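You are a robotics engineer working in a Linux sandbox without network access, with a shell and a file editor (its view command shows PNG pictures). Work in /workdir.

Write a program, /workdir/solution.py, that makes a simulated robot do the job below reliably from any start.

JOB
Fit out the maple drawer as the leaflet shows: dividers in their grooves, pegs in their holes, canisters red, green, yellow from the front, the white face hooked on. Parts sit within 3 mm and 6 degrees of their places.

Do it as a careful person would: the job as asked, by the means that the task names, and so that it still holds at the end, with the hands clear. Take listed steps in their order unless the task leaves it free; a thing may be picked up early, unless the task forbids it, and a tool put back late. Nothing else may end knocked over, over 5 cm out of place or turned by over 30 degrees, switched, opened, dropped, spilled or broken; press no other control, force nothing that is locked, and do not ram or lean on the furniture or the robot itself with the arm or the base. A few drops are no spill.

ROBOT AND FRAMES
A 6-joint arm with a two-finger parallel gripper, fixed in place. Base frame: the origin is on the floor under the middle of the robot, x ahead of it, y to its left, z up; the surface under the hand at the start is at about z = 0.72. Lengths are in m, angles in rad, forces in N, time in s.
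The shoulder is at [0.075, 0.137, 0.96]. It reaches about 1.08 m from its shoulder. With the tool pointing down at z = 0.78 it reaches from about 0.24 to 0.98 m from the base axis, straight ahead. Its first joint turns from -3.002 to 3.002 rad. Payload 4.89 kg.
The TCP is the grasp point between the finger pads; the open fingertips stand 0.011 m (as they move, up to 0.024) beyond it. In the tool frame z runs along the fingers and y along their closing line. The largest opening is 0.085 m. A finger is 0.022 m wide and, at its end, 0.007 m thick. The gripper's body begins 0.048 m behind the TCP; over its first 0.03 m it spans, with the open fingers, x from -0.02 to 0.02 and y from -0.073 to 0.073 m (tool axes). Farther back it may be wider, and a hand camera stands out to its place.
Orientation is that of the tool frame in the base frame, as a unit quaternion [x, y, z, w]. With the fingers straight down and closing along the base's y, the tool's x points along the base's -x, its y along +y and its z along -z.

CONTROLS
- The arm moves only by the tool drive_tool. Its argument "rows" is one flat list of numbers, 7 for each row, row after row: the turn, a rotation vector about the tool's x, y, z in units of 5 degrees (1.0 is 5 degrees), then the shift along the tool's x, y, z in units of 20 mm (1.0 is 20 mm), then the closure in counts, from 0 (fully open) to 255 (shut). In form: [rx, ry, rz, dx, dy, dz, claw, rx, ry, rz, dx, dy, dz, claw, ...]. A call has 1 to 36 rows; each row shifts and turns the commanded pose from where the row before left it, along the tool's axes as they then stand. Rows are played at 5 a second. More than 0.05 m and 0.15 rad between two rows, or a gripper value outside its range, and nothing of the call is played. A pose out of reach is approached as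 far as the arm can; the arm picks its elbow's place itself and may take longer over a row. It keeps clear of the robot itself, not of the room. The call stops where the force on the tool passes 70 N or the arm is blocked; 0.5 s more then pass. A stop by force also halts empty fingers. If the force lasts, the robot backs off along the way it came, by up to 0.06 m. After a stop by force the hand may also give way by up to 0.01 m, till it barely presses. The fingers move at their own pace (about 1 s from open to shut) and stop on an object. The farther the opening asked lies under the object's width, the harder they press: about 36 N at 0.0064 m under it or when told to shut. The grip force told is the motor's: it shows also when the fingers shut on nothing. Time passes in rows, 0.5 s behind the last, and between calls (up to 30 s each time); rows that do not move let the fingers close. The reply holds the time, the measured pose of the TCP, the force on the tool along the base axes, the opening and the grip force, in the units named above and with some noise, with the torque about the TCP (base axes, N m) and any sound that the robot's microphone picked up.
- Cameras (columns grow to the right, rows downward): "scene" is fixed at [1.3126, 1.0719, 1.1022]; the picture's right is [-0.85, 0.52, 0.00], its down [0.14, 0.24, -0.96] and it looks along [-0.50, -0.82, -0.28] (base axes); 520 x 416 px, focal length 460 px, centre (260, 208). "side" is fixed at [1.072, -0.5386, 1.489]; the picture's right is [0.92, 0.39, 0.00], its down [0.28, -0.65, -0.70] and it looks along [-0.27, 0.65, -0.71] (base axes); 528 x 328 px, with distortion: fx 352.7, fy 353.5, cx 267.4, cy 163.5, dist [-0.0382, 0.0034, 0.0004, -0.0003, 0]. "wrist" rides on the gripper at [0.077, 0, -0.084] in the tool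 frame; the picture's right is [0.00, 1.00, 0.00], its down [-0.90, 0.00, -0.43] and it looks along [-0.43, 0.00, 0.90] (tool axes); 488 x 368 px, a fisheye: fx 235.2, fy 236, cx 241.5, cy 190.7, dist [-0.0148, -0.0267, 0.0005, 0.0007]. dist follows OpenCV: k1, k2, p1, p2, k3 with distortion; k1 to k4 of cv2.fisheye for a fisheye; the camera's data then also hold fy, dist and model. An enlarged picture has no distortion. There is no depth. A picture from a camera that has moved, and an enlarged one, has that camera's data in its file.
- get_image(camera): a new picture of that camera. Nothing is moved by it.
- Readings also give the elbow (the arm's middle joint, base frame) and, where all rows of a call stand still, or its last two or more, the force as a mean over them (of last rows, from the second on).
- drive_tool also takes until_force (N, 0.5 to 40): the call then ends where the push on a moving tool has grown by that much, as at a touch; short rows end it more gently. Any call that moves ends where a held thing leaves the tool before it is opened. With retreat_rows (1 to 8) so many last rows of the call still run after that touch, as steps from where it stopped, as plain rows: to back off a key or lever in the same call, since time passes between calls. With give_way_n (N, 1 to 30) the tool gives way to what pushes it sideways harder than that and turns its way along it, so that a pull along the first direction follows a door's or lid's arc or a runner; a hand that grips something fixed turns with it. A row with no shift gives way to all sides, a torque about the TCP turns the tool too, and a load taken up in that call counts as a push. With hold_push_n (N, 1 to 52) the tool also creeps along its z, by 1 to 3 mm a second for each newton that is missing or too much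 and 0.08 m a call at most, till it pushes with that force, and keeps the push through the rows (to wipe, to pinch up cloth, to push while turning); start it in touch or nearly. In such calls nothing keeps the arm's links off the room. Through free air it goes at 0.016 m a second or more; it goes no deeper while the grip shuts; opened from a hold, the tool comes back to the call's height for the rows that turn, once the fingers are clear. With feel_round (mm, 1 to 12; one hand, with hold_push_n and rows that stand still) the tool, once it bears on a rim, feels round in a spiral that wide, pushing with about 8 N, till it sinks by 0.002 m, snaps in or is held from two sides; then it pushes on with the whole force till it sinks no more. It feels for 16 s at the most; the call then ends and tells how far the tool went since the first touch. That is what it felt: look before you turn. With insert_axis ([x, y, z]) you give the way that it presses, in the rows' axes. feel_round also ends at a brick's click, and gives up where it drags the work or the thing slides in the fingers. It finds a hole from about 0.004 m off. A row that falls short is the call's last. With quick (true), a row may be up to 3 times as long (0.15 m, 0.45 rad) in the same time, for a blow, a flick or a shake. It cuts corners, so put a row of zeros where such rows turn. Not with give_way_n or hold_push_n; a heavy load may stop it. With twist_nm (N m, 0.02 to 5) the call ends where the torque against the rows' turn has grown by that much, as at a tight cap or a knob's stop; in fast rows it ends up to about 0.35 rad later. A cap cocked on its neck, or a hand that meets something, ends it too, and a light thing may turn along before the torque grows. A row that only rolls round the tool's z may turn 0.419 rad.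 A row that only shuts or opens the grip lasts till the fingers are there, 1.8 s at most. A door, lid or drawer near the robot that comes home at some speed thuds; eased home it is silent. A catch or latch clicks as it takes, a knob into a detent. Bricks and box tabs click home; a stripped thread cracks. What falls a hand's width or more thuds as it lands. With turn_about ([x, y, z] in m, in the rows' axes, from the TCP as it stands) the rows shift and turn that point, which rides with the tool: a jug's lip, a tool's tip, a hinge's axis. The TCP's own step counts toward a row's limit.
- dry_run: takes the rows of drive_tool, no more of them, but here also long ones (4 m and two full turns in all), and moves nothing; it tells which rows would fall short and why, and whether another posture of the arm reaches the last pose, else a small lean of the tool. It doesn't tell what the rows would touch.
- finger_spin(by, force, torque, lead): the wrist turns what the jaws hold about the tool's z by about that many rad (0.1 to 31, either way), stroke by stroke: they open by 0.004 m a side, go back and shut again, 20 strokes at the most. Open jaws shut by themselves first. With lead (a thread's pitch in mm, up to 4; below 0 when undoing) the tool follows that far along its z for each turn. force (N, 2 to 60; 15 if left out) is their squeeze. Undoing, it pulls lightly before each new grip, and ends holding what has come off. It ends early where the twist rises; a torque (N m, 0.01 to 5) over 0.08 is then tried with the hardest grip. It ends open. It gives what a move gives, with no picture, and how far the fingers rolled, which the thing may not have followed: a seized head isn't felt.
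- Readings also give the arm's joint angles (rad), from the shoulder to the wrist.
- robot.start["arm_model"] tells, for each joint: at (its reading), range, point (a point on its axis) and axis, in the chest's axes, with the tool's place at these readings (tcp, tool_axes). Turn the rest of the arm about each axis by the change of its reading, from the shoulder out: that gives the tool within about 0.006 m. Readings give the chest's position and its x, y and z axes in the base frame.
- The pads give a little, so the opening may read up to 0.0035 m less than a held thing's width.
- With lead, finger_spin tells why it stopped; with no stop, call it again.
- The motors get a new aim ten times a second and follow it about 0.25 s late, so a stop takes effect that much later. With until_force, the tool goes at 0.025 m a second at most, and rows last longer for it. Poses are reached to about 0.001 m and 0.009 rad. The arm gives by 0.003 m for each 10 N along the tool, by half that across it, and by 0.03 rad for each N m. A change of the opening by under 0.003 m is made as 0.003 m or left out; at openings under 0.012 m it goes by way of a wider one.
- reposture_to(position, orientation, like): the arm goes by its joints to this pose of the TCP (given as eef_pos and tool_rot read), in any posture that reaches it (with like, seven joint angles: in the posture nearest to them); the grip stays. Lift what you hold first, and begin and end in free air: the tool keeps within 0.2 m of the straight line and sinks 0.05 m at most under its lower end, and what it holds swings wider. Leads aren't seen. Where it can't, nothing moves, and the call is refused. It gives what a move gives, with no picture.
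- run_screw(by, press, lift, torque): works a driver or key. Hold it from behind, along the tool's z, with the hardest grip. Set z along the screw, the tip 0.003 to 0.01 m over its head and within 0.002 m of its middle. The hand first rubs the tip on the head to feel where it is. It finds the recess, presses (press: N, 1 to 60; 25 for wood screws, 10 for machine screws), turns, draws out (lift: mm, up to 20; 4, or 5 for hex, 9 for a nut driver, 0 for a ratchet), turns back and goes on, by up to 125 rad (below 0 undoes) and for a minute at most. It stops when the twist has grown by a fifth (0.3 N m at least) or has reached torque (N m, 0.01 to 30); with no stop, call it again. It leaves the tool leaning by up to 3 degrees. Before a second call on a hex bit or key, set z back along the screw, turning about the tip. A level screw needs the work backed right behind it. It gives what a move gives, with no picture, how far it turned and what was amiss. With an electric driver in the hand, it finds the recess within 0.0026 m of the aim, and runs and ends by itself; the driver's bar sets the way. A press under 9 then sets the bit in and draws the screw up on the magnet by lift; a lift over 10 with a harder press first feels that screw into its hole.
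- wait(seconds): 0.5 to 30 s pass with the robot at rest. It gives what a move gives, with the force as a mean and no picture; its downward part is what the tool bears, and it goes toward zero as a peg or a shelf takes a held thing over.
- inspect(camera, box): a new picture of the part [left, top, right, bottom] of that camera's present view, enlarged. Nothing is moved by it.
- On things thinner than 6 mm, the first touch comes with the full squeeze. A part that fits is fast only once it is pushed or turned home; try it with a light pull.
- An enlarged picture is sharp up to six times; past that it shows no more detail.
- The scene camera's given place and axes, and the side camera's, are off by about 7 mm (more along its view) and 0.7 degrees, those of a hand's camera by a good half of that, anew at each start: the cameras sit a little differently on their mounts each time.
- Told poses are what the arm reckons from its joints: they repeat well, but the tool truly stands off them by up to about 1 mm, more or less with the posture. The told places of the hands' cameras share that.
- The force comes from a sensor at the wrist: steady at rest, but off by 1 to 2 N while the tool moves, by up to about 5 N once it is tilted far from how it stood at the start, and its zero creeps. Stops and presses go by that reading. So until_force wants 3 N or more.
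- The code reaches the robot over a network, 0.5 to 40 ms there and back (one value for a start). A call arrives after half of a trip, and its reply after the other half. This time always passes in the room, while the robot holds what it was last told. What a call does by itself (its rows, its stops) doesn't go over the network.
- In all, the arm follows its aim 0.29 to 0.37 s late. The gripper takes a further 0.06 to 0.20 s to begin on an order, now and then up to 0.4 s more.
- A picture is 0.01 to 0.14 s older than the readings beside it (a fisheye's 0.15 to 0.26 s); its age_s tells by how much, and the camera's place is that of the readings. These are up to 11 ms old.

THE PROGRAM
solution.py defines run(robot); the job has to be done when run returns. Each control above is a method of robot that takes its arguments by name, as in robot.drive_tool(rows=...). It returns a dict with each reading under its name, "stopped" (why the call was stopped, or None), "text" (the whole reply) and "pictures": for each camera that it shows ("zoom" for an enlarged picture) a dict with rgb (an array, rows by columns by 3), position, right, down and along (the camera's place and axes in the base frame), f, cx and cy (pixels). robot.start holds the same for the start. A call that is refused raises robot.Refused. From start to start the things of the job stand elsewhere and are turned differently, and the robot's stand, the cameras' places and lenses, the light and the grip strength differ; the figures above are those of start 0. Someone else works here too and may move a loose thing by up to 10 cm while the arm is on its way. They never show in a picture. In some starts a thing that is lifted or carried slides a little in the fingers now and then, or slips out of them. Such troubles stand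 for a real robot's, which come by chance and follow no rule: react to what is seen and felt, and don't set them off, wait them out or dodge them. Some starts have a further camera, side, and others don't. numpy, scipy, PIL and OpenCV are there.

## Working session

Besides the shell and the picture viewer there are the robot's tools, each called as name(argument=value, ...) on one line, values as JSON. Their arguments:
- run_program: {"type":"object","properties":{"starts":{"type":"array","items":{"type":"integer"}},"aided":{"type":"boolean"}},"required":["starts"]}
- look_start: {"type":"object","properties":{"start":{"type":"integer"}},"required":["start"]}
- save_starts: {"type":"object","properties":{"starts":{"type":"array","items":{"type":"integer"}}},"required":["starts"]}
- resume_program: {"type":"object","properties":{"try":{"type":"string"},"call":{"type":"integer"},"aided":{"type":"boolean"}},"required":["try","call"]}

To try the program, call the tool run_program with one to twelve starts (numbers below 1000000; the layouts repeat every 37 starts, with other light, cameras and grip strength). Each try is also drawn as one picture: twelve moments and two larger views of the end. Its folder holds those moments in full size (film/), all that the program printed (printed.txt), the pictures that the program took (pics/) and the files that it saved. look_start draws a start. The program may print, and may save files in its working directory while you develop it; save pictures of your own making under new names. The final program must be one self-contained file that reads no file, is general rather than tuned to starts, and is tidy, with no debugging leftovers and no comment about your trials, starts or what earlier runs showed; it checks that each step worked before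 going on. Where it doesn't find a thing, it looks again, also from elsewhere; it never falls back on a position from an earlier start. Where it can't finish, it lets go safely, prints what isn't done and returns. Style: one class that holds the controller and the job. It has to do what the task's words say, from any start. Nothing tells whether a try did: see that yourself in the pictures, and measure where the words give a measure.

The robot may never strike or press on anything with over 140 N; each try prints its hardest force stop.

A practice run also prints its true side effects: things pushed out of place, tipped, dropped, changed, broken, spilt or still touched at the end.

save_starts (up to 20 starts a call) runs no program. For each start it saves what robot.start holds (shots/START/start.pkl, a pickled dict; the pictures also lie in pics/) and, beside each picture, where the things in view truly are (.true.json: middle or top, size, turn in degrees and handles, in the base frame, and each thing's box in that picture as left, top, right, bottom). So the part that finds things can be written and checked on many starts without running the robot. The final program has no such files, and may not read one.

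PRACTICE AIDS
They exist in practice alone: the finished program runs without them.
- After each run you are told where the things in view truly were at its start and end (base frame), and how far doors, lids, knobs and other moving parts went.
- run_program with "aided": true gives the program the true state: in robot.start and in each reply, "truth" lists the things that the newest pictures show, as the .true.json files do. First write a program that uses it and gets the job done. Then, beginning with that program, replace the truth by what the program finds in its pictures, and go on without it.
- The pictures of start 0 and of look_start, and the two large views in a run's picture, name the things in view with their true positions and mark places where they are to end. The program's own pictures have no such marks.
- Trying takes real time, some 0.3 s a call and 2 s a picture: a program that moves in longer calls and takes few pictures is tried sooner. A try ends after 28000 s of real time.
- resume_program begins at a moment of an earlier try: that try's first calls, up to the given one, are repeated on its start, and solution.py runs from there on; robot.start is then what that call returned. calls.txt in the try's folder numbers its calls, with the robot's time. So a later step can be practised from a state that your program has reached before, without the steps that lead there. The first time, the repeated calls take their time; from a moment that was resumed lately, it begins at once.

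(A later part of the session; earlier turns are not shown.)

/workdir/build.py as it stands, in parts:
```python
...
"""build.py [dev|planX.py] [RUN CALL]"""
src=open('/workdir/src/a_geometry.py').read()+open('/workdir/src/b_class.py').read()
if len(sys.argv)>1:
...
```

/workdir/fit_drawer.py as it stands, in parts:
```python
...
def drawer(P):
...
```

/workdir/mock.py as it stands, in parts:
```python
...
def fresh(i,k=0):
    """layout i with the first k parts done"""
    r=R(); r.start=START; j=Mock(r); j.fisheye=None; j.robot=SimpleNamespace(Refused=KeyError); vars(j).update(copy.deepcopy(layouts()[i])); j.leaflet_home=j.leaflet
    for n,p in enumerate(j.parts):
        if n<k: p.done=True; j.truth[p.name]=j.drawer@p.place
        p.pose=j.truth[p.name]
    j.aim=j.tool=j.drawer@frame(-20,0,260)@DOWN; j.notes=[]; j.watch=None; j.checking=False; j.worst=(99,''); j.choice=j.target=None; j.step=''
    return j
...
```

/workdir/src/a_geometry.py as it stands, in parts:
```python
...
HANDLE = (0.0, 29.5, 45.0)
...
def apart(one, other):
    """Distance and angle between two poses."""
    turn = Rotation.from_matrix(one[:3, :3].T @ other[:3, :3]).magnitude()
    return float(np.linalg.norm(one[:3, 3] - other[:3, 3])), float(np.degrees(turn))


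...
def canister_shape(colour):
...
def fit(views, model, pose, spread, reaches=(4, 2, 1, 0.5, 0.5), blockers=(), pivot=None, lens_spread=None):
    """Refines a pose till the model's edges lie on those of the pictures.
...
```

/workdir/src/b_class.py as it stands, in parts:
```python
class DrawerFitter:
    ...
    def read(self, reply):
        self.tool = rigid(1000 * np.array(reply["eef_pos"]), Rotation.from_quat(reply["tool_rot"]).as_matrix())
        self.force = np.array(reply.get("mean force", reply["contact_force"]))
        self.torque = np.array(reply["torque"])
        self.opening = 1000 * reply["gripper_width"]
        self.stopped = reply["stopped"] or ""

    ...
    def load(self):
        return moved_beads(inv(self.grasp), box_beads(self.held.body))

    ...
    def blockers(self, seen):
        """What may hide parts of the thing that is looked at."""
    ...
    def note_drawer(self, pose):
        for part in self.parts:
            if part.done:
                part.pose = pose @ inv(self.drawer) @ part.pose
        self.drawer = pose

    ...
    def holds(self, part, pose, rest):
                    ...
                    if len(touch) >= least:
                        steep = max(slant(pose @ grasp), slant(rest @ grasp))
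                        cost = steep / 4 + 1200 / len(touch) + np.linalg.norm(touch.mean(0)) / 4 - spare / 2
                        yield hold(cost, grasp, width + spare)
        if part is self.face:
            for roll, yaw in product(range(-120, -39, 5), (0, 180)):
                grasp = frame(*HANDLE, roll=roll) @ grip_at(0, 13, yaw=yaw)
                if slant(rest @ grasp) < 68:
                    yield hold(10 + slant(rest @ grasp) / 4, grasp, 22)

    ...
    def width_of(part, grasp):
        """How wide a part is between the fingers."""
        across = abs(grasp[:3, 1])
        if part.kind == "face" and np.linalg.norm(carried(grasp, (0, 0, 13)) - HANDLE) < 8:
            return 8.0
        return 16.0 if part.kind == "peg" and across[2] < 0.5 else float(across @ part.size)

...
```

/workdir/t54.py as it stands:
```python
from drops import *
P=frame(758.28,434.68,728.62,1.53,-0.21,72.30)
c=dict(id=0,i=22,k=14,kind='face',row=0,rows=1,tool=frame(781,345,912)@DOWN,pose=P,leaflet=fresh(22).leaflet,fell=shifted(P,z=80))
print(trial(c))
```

resume_program(try="052_start96", call=301, aided=true)

```text
start 96: the program ran to its end; ended at 671 s after 143 calls; force stops 0; side effects: none; picture: runs/053_start96/film.png
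truly, at the start (base frame, m): long notched divider middle [0.906, -0.103, 0.748], turned 85.0 degrees; long plain divider middle [0.91, -0.063, 0.748], turned 85.0 degrees; long plain divider middle [0.903, -0.143, 0.748], turned 85.0 degrees; short notched divider middle [0.895, -0.222, 0.748], turned 85.0 degrees; short notched divider middle [0.899, -0.183, 0.748], turned 85.0 degrees; walnut cup peg middle [0.691, -0.169, 0.759], turned 95.0 degrees; walnut cup peg middle [0.643, -0.174, 0.759], turned 95.0 degrees; walnut cup peg middle [0.685, -0.114, 0.759], turned 95.0 degrees; walnut cup peg middle [0.638, -0.119, 0.759], turned 95.0 degrees; walnut cup peg middle [0.68, -0.06, 0.759], turned 95.0 degrees; walnut cup peg middle [0.633, -0.064, 0.759], turned 95.0 degrees; red canister middle [0.799, 0.575, 0.754], turned 89.0 degrees; green canister middle [0.63, 0.555, 0.754], turned 56.0 degrees; yellow canister middle [0.891, 0.556, 0.754], turned 75.0 degrees; white drawer face middle [0.733, 0.46, 0.771], turned 178.0 degrees; leaflet middle [0.495, 0.163, 0.853], turned 91.0 degrees
truly, at the end (base frame, m): long notched divider middle [0.816, 0.086, 0.75], turned 90.0 degrees; long plain divider middle [0.816, 0.153, 0.75], turned 90.0 degrees; long plain divider middle [0.816, 0.215, 0.75], turned 90.0 degrees; short notched divider middle [0.851, 0.087, 0.75], turned 180.0 degrees; short notched divider middle [0.783, 0.086, 0.75], turned -180.0 degrees; walnut cup peg middle [0.753, 0.302, 0.763], turned 140.0 degrees; walnut cup peg middle [0.816, 0.247, 0.763], turned 121.0 degrees; walnut cup peg middle [0.753, 0.247, 0.763], turned 121.0 degrees; walnut cup peg middle [0.877, 0.302, 0.763], turned 121.0 degrees; walnut cup peg middle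 [0.815, 0.302, 0.763], turned 146.0 degrees; walnut cup peg middle [0.877, 0.248, 0.763], turned 121.0 degrees; red canister middle [0.881, 0.184, 0.762], turned 90.0 degrees; green canister middle [0.816, 0.185, 0.762], turned 90.0 degrees; yellow canister middle [0.75, 0.184, 0.762], turned 90.0 degrees; white drawer face middle [0.941, 0.179, 0.768], turned 90.0 degrees; maple drawer box middle [0.815, 0.179, 0.759], turned 90.0 degrees
white face: the fingers did not shut on the white face
white face: the fingers did not shut on the white face

END t671 real 326 done xxxxxxxxxxxxxxx
```

```bash
cd /workdir && grep -v "^    \|^STATE" runs/053_start96/dev.txt | awk '/^> take/{p=1} /^> locate|^> put_in/{p=0} {if(p|| $0 !~ /^  #/) print}' | cut -c1-175 | head -90
```

```text
> fit_part white face t440
> locate white face t440
> find_strayed white face t440
  hunt [304, 306, 308, 310] [0.8, 0.78, 0.78, 0.1] (758.22 434.48 728.47|1.54 -0.21 72.17) 5s
> study white face t454
  hunt [312, 314, 316, 318] [0.82, 0.82, 0.75, 0.75] (758.35 434.55 728.34|1.52 -0.12 72.16) 4s
  flip q0.99 (758.36 434.55 728.35|1.52 -0.11 72.17)
  CHECK white face True rel [-57. 212.  22.] tilt 72 | white drawer face err [ 0.5 -1.3 -3.9] tilt 72
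> take white face t471
  #319 t478.5 11r [759.1 393.5 828.8] F [0.02, -0.07, 0.07] T [0.01, 0.01, 0.01] w22.3 
> check_place white face t478
  = 0.3763189284161731 q1.00 (0.12 0.16 0.04|-0.02 -0.00 0.00)
  #321 t479.6 2r [759.2 395.  814.1] F [0.0, -0.4, 0.1] T [0.05, 0.0, 0.02] w22.3 
  #322 t481.6 7r until_force=5 [759.4 398.7 783.6] F [0.2, -0.4, -0.2] T [0.05, 0.02, 0.03] w22.3 
  #323 t482.7 1r [759.4 398.7 782.6] F [0.04, 0.17, -0.03] T [0.01, 0.04, -0.01] w9.6 
  #324 t484.1 4r [758.8 398.7 817.8] F [0.04, -0.41, -3.97] T [0.08, 0.03, 0.01] w9.6 
  took cost 29 open 22 slant 7 grip (0.00 41.28 50.49|0.00 0.00 -65.00) rest (0.00 0.00 0.00|0.00 0.00 0.00)
> set_down white face t484
  #325 t492.2 35r [ 626.6 -293.1  793. ] F [3.1, -1.89, -5.31] T [0.07, 0.15, 0.35] w10.1 
  #326 t494.1 9r until_force=4 [ 626.4 -292.7  780.2] F [2.9, -1.7, -5.2] T [0.16, 0.17, 0.33] w10.1 stopped in row 7: the force on the tool changed by as much as was aske
> let_go white face t494
  #327 t495.2 1r [ 626.5 -292.7  780.7] F [2.76, -1.71, -2.44] T [0.25, 0.17, 0.31] w24.0 
  #328 t496.6 4r [ 626.9 -326.   795.8] F [2.93, -1.86, -0.92] T [0.24, 0.19, 0.34] w24.0 
  left (625.56 -252.67 720.00|-178.40 0.00 0.00)
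  CHECK white face None rel [-191. -432.   44.] tilt 0 | white drawer face err [ 0.6 18.3 19. ] tilt 72
> take white face t497
  #329 t499.6 12r [ 626.2 -252.8  856.4] F [-0.23, -0.59, 0.02] T [0.03, -0.05, 0.0] w40.1 
> check_place white face t500
  = 11.37547739838195 q0.01 (0.29 0.12 -0.01|0.06 -0.00 0.00)
  not taken cost 18 open 40 slant 0 grip (0.00 0.00 90.00|0.00 0.00 0.00) rest False
> take white face t500
  #331 t501.1 3r [ 623.  -242.4  856.1] F [0.12, -0.45, -0.1] T [0.07, 0.01, 0.02] w40.1 
> check_place white face t501
  = 3.916442441838096 q0.48 (0.05 -0.00 0.00|-0.00 0.00 -0.00)
  #333 t502.4 2r [ 624.3 -237.6  841.3] F [0.0, 0.2, 0.2] T [-0.05, -0.01, 0.03] w40.1 
  #334 t504.4 7r until_force=5 [ 624.  -237.2  809.9] F [0.1, -0.2, 0.3] T [0.01, 0.01, 0.03] w40.1 
  #335 t505.7 1r [ 624.  -237.1  810. ] F [0.1, -0.04, 0.22] T [0.0, 0.02, 0.03] w0.0 
  #336 t507.3 1r [ 624.  -237.1  810. ] F [0.09, -0.07, 0.21] T [0.0, 0.02, 0.03] w40.1 
  #337 t508.3 2r [ 623.6 -238.1  856.5] F [-0.1, -0.2, -0.3] T [0.01, -0.01, 0.01] w40.1 
white face: the fingers did not shut on the white face
> locate white face t508
> find_strayed white face t508
  hunt [340, 342, 344, 346] [0.73, 0.61, 0.18, 0.14] (623.03 -226.99 755.53|2.28 -0.22 107.16) 6s
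> study white face t525
  hunt [348, 350, 352, 354] [1.31, 1.3, 1.3, 1.28] (626.49 -312.84 728.84|-177.75 0.19 72.82) 5s
  flip q0.97 (626.49 -312.84 728.84|-177.75 0.19 72.82)
  CHECK white face True rel [-192. -449.   21.] tilt 73 | white drawer face err [-0.2  1.1 -3.9] tilt 72
> take white face t544
  #355 t551.7 12r [ 629.8 -206.1  809. ] F [0.09, 0.01, 0.47] T [-0.03, -0.05, 0.04] w58.3 
> check_place white face t552
  = 1.3824967303219786 q1.00 (-0.04 -0.00 -0.01|0.02 -0.02 0.00)
  #357 t552.8 2r [ 629.1 -213.9  797. ] F [0.3, 0.0, 0.4] T [-0.02, 0.0, 0.01] w58.3 
  #358 t554.6 6r until_force=5 [ 626.4 -230.9  775.5] F [0.4, 0.4, 0.8] T [-0.03, -0.01, 0.01] w58.3 
  #359 t556.4 1r [ 625.7 -230.6  775.1] F [0.39, 0.99, 1.17] T [-0.07, 0.04, -0.02] w0.0 
  #360 t558.0 1r [ 625.8 -230.6  775.2] F [0.45, 0.53, 0.46] T [-0.09, 0.03, 0.0] w59.3 
  #361 t558.9 2r [ 630.3 -204.9  808.9] F [-0.2, 0.3, 0.5] T [-0.05, -0.06, 0.04] w59.3 
white face: the fingers did not shut on the white face
> locate white face t559
> find_strayed white face t559
  hunt [364, 366, 368, 370] [0.03, 0.02, 0.01, 0.01] (610.21 -313.63 837.25|179.10 0.04 148.86) 6s
> study white face t576
  hunt [372, 374, 376, 378] [1.44, 1.44, 1.38, 1.38] (623.38 -342.99 728.85|179.18 0.31 72.88) 4s
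  flip q0.97 (623.37 -342.99 728.85|179.18 0.31 72.88)
  CHECK white face True rel [-193. -479.   21.] tilt 73 | white drawer face err [-0.1  1.  -3.9] tilt 72
> take white face t595
  #379 t602.3 13r [ 632.2 -236.5  808.5] F [0.15, 0.1, 0.72] T [-0.01, -0.03, 0.04] w59.3 
> check_place white face t602
  = 1.418826678318447 q1.00 (-0.07 -0.03 -0.02|0.02 -0.01 -0.01)
  #381 t603.4 2r [ 630.7 -244.3  797.4] F [0.2, 0.6, 0.6] T [-0.07, -0.02, 0.03] w59.3 
  #382 t605.2 6r until_force=5 [ 627.6 -261.4  775.4] F [0.3, 0.7, 0.8] T [-0.07, -0.02, 0.03] w59.3 
  #383 t606.8 1r [ 627.4 -261.1  775.2] F [0.21, 0.79, 0.75] T [-0.31, -0.08, -0.07] w21.6 
  #384 t608.1 4r [ 627.1 -261.6  809.5] F [-0.29, 0.36, -3.24] T [0.09, -0.07, 0.05] w18.0 
  took cost 82 open 59 slant 39 grip (-2.08 20.65 90.99|5.78 -8.18 -35.41) rest False
> put_in white face t608
> level white face t608
> grip_deeper white face t618
  grasp (-2.68 -0.18 90.00|0.00 -10.15 0.00) drawer (816.25 178.50 720.54|0.41 0.01 -0.02) False held (850.73 180.42 811.70|-89.66 -0.00 0.21)
> level white face t624
  grasp (-2.68 -0.18 83.77|0.00 -10.14 0.00) drawer (816.14 178.99 720.54|0.40 0.01 -0.02) True held (849.76 176.62 811.13|-89.59 0.00 0.04)
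> sight white face t632
  grasp (-1.88 -0.24 83.76|-0.02 -10.14 0.00) drawer (815.86 178.79 720.54|0.43 0.01 -0.02) None held (944.59 181.51 812.49|-89.55 -0.29 1.77)
  TRUTH white drawer face [0.947, 0.181, 0.857] 90.0 2 [0.811, 0.904]
> sight white face t634
  grasp (-1.57 -0.26 83.75|-0.04 -10.15 0.00) drawer (815.46 179.01 720.54|0.35 0.01 -0.02) None held (945.70 180.69 754.72|-89.55 -0.29 1.78)
  TRUTH white drawer face [0.948, 0.18, 0.8] 90.0 2 [0.753, 0.846]
> let_go white face t639
> is_seated white face t641
> fit_part peg 1 t647
> look_over peg 1 t647
> straighten peg 1 t650
```

View /workdir/runs/053_start96/film.png

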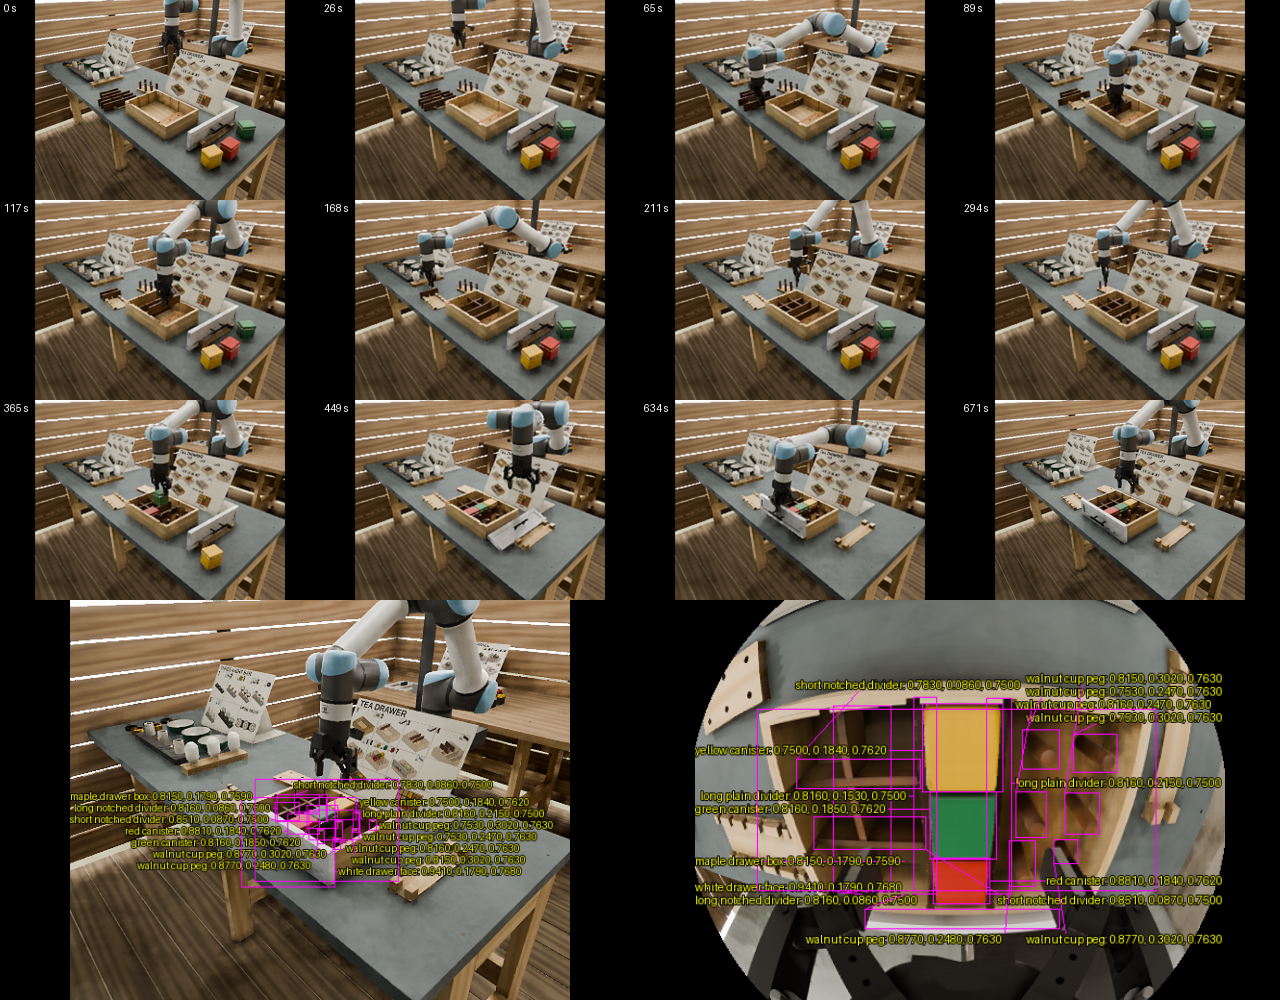

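```bash
cd /workdir && export OMP_NUM_THREADS=1 OPENBLAS_NUM_THREADS=1 && cat > t56.py <<'E'
from mock import *
for run in (63,65,68,71,94,95,97,99,100):
    LOG,PICS=pickle.load(open(f'runs/052_start{run}/log.pkl','rb'))
    k=[i for i,e in enumerate(LOG) if e['kind']=='fit' and e['model']['colour']=='red']
    e=[x for x in LOG[:k[-1]] if x['kind']=='fit' and x['model']['colour']=='maple'][-1]
    v=SimpleNamespace(**e['views'][0]); v.image=cv2.GaussianBlur(cv2.imdecode(PICS[v.n],1).astype(np.float32),(0,0),.6)
    j=fresh(run%37,11); j.note_drawer(e['out']); out=[]
    for p in j.canisters[1:]:
        for col in ('red','green','yellow'):
            P=j.drawer@p.place; f=fit([v],canister_shape(col),P,(1.5,1.5,.3,.05,.05,1.5),reaches=(3,1.5,.7,.5),blockers=j.blockers(p))
            out.append('%s %.2f/%.1f'%(col[0],f.quality,apart(f.pose,P)[0]))
    print(run,*out)
E
python3 t56.py; grep -h -A1 "shows_in_place.*canister" runs/052_*/dev.txt runs/046_*/dev.txt | grep -o "q[01]\.[0-9]*" | sort | head -5; grep -h -A3 "shows_in_place.*canister" runs/052_*/dev.txt runs/046_*/dev.txt | grep "  = " | awk '{print $3}' | sort | head -8 | tr '\n' ' '
```

```text
63 r 0.05/0.8 g 0.21/1.4 y 0.29/0.9 r 0.18/1.1 g 0.16/0.8 y 0.29/0.3
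65 r 0.14/2.4 g 0.00/0.0 y 0.15/2.6 r 0.02/0.1 g 0.06/0.8 y 0.10/0.7
68 r 0.04/1.2 g 0.28/1.2 y 0.20/0.8 r 0.26/1.5 g 0.20/1.3 y 0.29/1.7
71 r 0.00/0.2 g 0.25/0.6 y 0.28/0.6 r 0.14/0.9 g 0.05/1.8 y 0.32/0.6
94 r 0.00/0.0 g 0.00/0.0 y 0.00/0.0 r 0.10/0.3 g 0.09/1.5 y 0.11/1.3
95 r 0.01/0.1 g 0.16/1.4 y 0.26/0.2 r 0.17/0.6 g 0.05/0.4 y 0.48/0.8
97 r 0.00/0.0 g 0.19/0.3 y 0.27/0.3 r 0.07/0.8 g 0.16/2.5 y 0.34/0.5
99 r 0.12/0.5 g 0.13/1.4 y 0.34/1.0 r 0.27/0.7 g 0.06/1.9 y 0.31/0.7
100 r 0.02/0.8 g 0.23/1.0 y 0.28/0.9 r 0.07/1.4 g 0.28/1.4 y 0.29/1.3
q0.61
q0.70
q0.71
q0.72
q0.73
q0.61 q0.70 q0.71 q0.72 q0.73 q0.74 q0.74 q0.75 
```

```bash
cd /workdir && n=$(grep -n "fit_part first plain" runs/052_start98/dev.txt | head -1 | cut -d: -f1); sed -n "$n,+130p" runs/052_start98/dev.txt | grep -v "^    \|^STATE" | awk '/^> take/{p=1} /^> locate/{p=0} /^> put_in/{p=1} {if(p|| $0 !~ /^  #/) print}' | cut -c1-170 | head -70; for r in 63 65 68 71 94 95 97 98 99 100; do echo -n "$r: "; awk '/is_seated white/{p=1} p&&/hold_push/{n++} END{print n}' runs/052_start$r/dev.txt; done | tr '\n' ' '
```

```text
> fit_part first plain divider t63
> take first plain divider t63
  #40 t64.8 7r [ 900.8 -131.5  811.8] F [-0.19, 0.06, -0.21] T [-0.04, -0.07, 0.0] w20.5 
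> check_place first plain divider t65
  = 1.1541722704251234 q0.87 (-0.02 0.02 -0.12|-0.03 0.01 -0.00)
  #42 t66.1 2r [ 900.2 -130.5  796.4] F [-0.2, 0.1, -0.1] T [0.0, -0.03, 0.02] w20.5 
  #43 t68.2 7r until_force=5 [ 900.1 -130.4  765.4] F [0.4, -0.5, -0.1] T [0.08, 0.05, 0.01] w20.5 
  #44 t69.5 1r [ 900.1 -130.4  765.4] F [0.13, -0.31, 0.09] T [0.05, 0.03, 0.0] w8.0 
  #45 t70.9 4r [ 900.1 -130.5  800.4] F [-0.53, 0.72, -0.51] T [-0.16, -0.04, 0.0] w8.0 
  took cost 0 open 20 slant 0 grip (0.00 0.00 41.00|0.00 0.00 0.00) rest False
> put_in first plain divider t71
> level first plain divider t71
  #46 t73.1 7r [814.1 -75.4 864.7] F [-0.74, 0.38, -0.58] T [0.01, -0.01, 0.0] w8.0 
  #48 t74.4 3r until_force=4 [814.7 -75.9 853.3] F [-0.2, 0.7, -0.3] T [-0.09, -0.02, 0.01] w8.0 
  #49 t77.9 14r hold_push_n=13 [814.9 -76.  836.3] F [-2.46, 1.28, 9.52] T [-0.07, 0.01, 0.03] w8.0 
  #50 t79.2 3r [814.7 -75.9 850.2] F [-0.28, 0.57, -0.39] T [-0.05, 0.0, -0.01] w8.0 
  grasp (0.12 0.52 39.04|0.00 -0.11 0.00) drawer (814.15 79.70 719.83|-0.07 0.04 0.02) True held (814.50 -76.42 811.16|-0.11 0.11 -0.00)
  #51 t80.9 8r [780.8  54.3 850.7] F [-0.9, 0.5, 0.1] T [-0.05, -0.12, 0.01] w0.0 stopped in row 7: the held thing left the tool; the commanded pose is 
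first plain divider: the first plain divider slipped out of the fingers
> locate first plain divider t81
> find_strayed first plain divider t81
  hunt [54, 56, 58, 60] [1.17, 1.16, 1.16, 1.13] (793.41 42.56 769.21|-169.33 -22.12 85.75) 3s
> study first plain divider t94
  hunt [62, 64, 66, 68] [1.18, 1.17, 1.17, 1.17] (793.21 42.48 769.21|-169.26 -22.10 85.65) 3s
  flip q0.86 (793.21 42.47 769.22|10.74 22.11 -85.65)
> take first plain divider t111
  #69 t118.2 17r [791.5 118.6 817.3] F [0.09, 1.96, -0.53] T [-0.13, -0.1, 0.06] w48.6 
> check_place first plain divider t118
  = 0.7932382496704518 q0.77 (-0.06 -0.03 0.01|-0.01 -0.04 -0.00)
  #71 t119.4 2r [793.3 107.7 808. ] F [0.6, 3.0, -0.3] T [-0.23, 0.0, -0.02] w48.6 
  #72 t121.3 6r until_force=5 [794.7  87.2 791.2] F [0.6, 2.6, -0.3] T [-0.19, 0.01, -0.04] w48.6 
  #73 t123.0 1r [794.7  87.2 791.2] F [0.76, 2.7, -0.49] T [-0.22, 0.02, -0.07] w0.0 
  #74 t124.7 1r [794.6  87.2 791.2] F [0.82, 2.73, -0.5] T [-0.22, 0.01, -0.05] w48.3 
  #75 t125.5 1r [792.9 117.5 816. ] F [0.0, 1.9, -0.7] T [-0.18, -0.06, 0.01] w48.3 
first plain divider: the fingers did not shut on the first plain divider
> locate first plain divider t126
> find_strayed first plain divider t126
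  hunt [78, 80, 82, 84] [1.14, 1.14, 1.14, 1.14] (807.08 26.23 766.52|-166.68 -20.34 84.75) 3s
> study first plain divider t139
  hunt [86, 88, 90, 92] [1.18, 1.18, 1.17, 1.17] (806.97 26.04 766.47|-166.75 -20.40 85.17) 3s
  flip q0.87 (806.96 26.04 766.48|13.26 20.40 -85.15)
> take first plain divider t156
  #93 t163.3 17r [803.9  99.6 819.8] F [0.37, 2.24, -0.39] T [-0.17, -0.03, -0.01] w58.2 
> check_place first plain divider t163
  = 0.6981374823977212 q0.78 (0.03 0.01 -0.01|-0.01 -0.04 -0.00)
  #95 t164.5 2r [805.2  90.  811.1] F [0.1, 2.6, -0.9] T [-0.26, -0.04, -0.01] w58.2 
  #96 t166.4 6r until_force=5 [807.1  69.3 793.9] F [0.1, 3.2, -0.7] T [-0.31, -0.03, -0.02] w58.2 
  #97 t168.1 1r [807.1  69.2 793.9] F [0.06, 3.33, -0.73] T [-0.31, -0.02, -0.03] w0.0 
  #98 t169.8 1r [807.1  69.2 793.8] F [0.07, 3.35, -0.67] T [-0.33, -0.03, 0.0] w58.2 
  #99 t170.6 1r [803.6  99.6 818.8] F [-0.2, 2.7, -0.2] T [-0.18, -0.06, 0.02] w58.2 
first plain divider: the fingers did not shut on the first plain divider
> locate first plain divider t171
> find_strayed first plain divider t171
  hunt [102, 104, 106, 108] [0.95, 0.95, 0.93, 0.93] (818.13 10.28 760.89|-163.38 -16.92 73.15) 3s
> study first plain divider t184
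  hunt [110, 112, 114, 116] [0.99, 0.99, 0.99, 0.99] (818.03 10.16 760.24|-163.42 -16.78 72.82) 3s
  flip q0.81 (818.03 10.16 760.24|16.58 16.78 -72.82)
> take first plain divider t201
  #117 t208.3 18r [804.5  86.7 807.5] F [0.28, 2.74, 0.08] T [-0.19, -0.03, -0.05] w28.8 
> check_place first plain divider t208
  = 0.7262685801000749 q0.56 (0.00 0.02 -0.06|0.02 -0.03 -0.02)
  #119 t209.5 2r [807.8  76.9 798.2] F [0.4, 2.9, -0.3] T [-0.19, -0.01, -0.07] w28.8 
  #120 t211.4 6r until_force=5 [811.7  56.2 781.7] F [-0.1, 2.7, 0.2] T [-0.14, -0.06, -0.02] w28.8 
  #121 t212.9 1r [812.5  55.9 783.9] F [0.23, 2.01, 1.85] T [-0.34, -0.47, -0.18] w8.3 
  #122 t214.4 4r [811.1  56.1 817. ] F [-0.05, 2.61, -1.15] T [-0.24, -0.03, -0.1] w8.0 
  took cost 54 open 28 slant 55 grip (0.00 -8.72 50.96|0.00 0.00 20.00) rest False
> put_in first plain divider t214
> level first plain divider t214
  #123 t217.5 12r [813.7 -75.9 877.7] F [-0.15, 1.15, -0.59] T [-0.14, -0.05, -0.01] w8.0 
  #125 t218.8 3r until_force=4 [814.  -75.8 865. ] F [-0.8, 0.3, -0.8] T [-0.04, -0.11, 0.0] w8.0 
63: 1 65: 1 68: 2 71: 1 94: 1 95: 1 97: 1 98: 2 99: 1 100: 1 
```

```bash
cd /workdir && export OMP_NUM_THREADS=1 OPENBLAS_NUM_THREADS=1 && sed -i 's/np.linalg.norm(carried(grasp, (0, 0, 13)) - HANDLE) < 8:\n            return 8.0/XX/' src/b_class.py && python3 - <<'E'
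p='src/b_class.py'; s=open(p).read()
a="- HANDLE) < 8:\n            return 8.0"; assert a in s
s=s.replace(a,"- HANDLE) < 8:\n            return 10.0").replace("grasp, 22)","grasp, 24)")
open(p,'w').write(s)
E
python3 t54.py; timeout 550 python3 drops.py face 2>&1 | cut -c1-230 | grep -v "no way"; awk 'length>120' src/a_geometry.py src/b_class.py; python3 build.py dev
```

```text
(0, True, (0.383410951976515, 'put'), ['hold c29 s7 o24', 'set [-194. -433.   45.] up1.0', 'take c18 s0 o40'], 2.68827249, 'white face (-56 212 22) ax(0.00 0.95 0.30)', 0, 1)
20 ok white face (35 230 56) ax(-0.00 -0.86 -0.51) row 7/26 worst 0 put drag [-35.  61.]|hold c22 s26 o32|set [-233.  394.   20.] up0.3|hold c30 s10 o24|set [-252.  343.   45.] up1.0|take c0 s0 o40 14s
139 FAIL white face (29 193 96) ax(0.36 -0.93 -0.00) row 10/26 worst 13 take drag [70. -0.]|leaflet [ -20. -160.]|hold c33 s38 o32|set [-269.  245.   20.] up0.3|TIMEOUT ['fit_part', 'work_on', 'locate', 'views_round', '<genexpr>',
209 FAIL white face (33 243 62) ax(0.11 -0.85 -0.52) row 7/26 worst 85 look TIMEOUT ['fit_part', 'work_on', 'make_room', 'make_room', 'would_help', 'way_to_take'] 40s
ok 67 of 80 mean 2s FAILED: 13 27 55 125 181 139 209 314 398 461 468 482 559
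```

```bash
cd /workdir && export OMP_NUM_THREADS=1 OPENBLAS_NUM_THREADS=1 && LIMIT=200 timeout 300 python3 drops.py ids 139 209 2>&1 | cut -c1-420
```

```text
139 ok white face (29 193 96) ax(0.36 -0.93 -0.00) row 10/26 worst 0 put drag [70. -0.]|leaflet [ -20. -160.]|hold c33 s38 o32|set [-269.  245.   20.] up0.3|take c67 s47 o53 40s
209 ok white face (33 243 62) ax(0.11 -0.85 -0.52) row 7/26 worst 0 put leaflet [ -20. -240.]|hold c68 s60 o32|set [-315.  255.   20.] up0.3|take c50 s47 o53 53s
ok 2 of 2 mean 47s FAILED:
```

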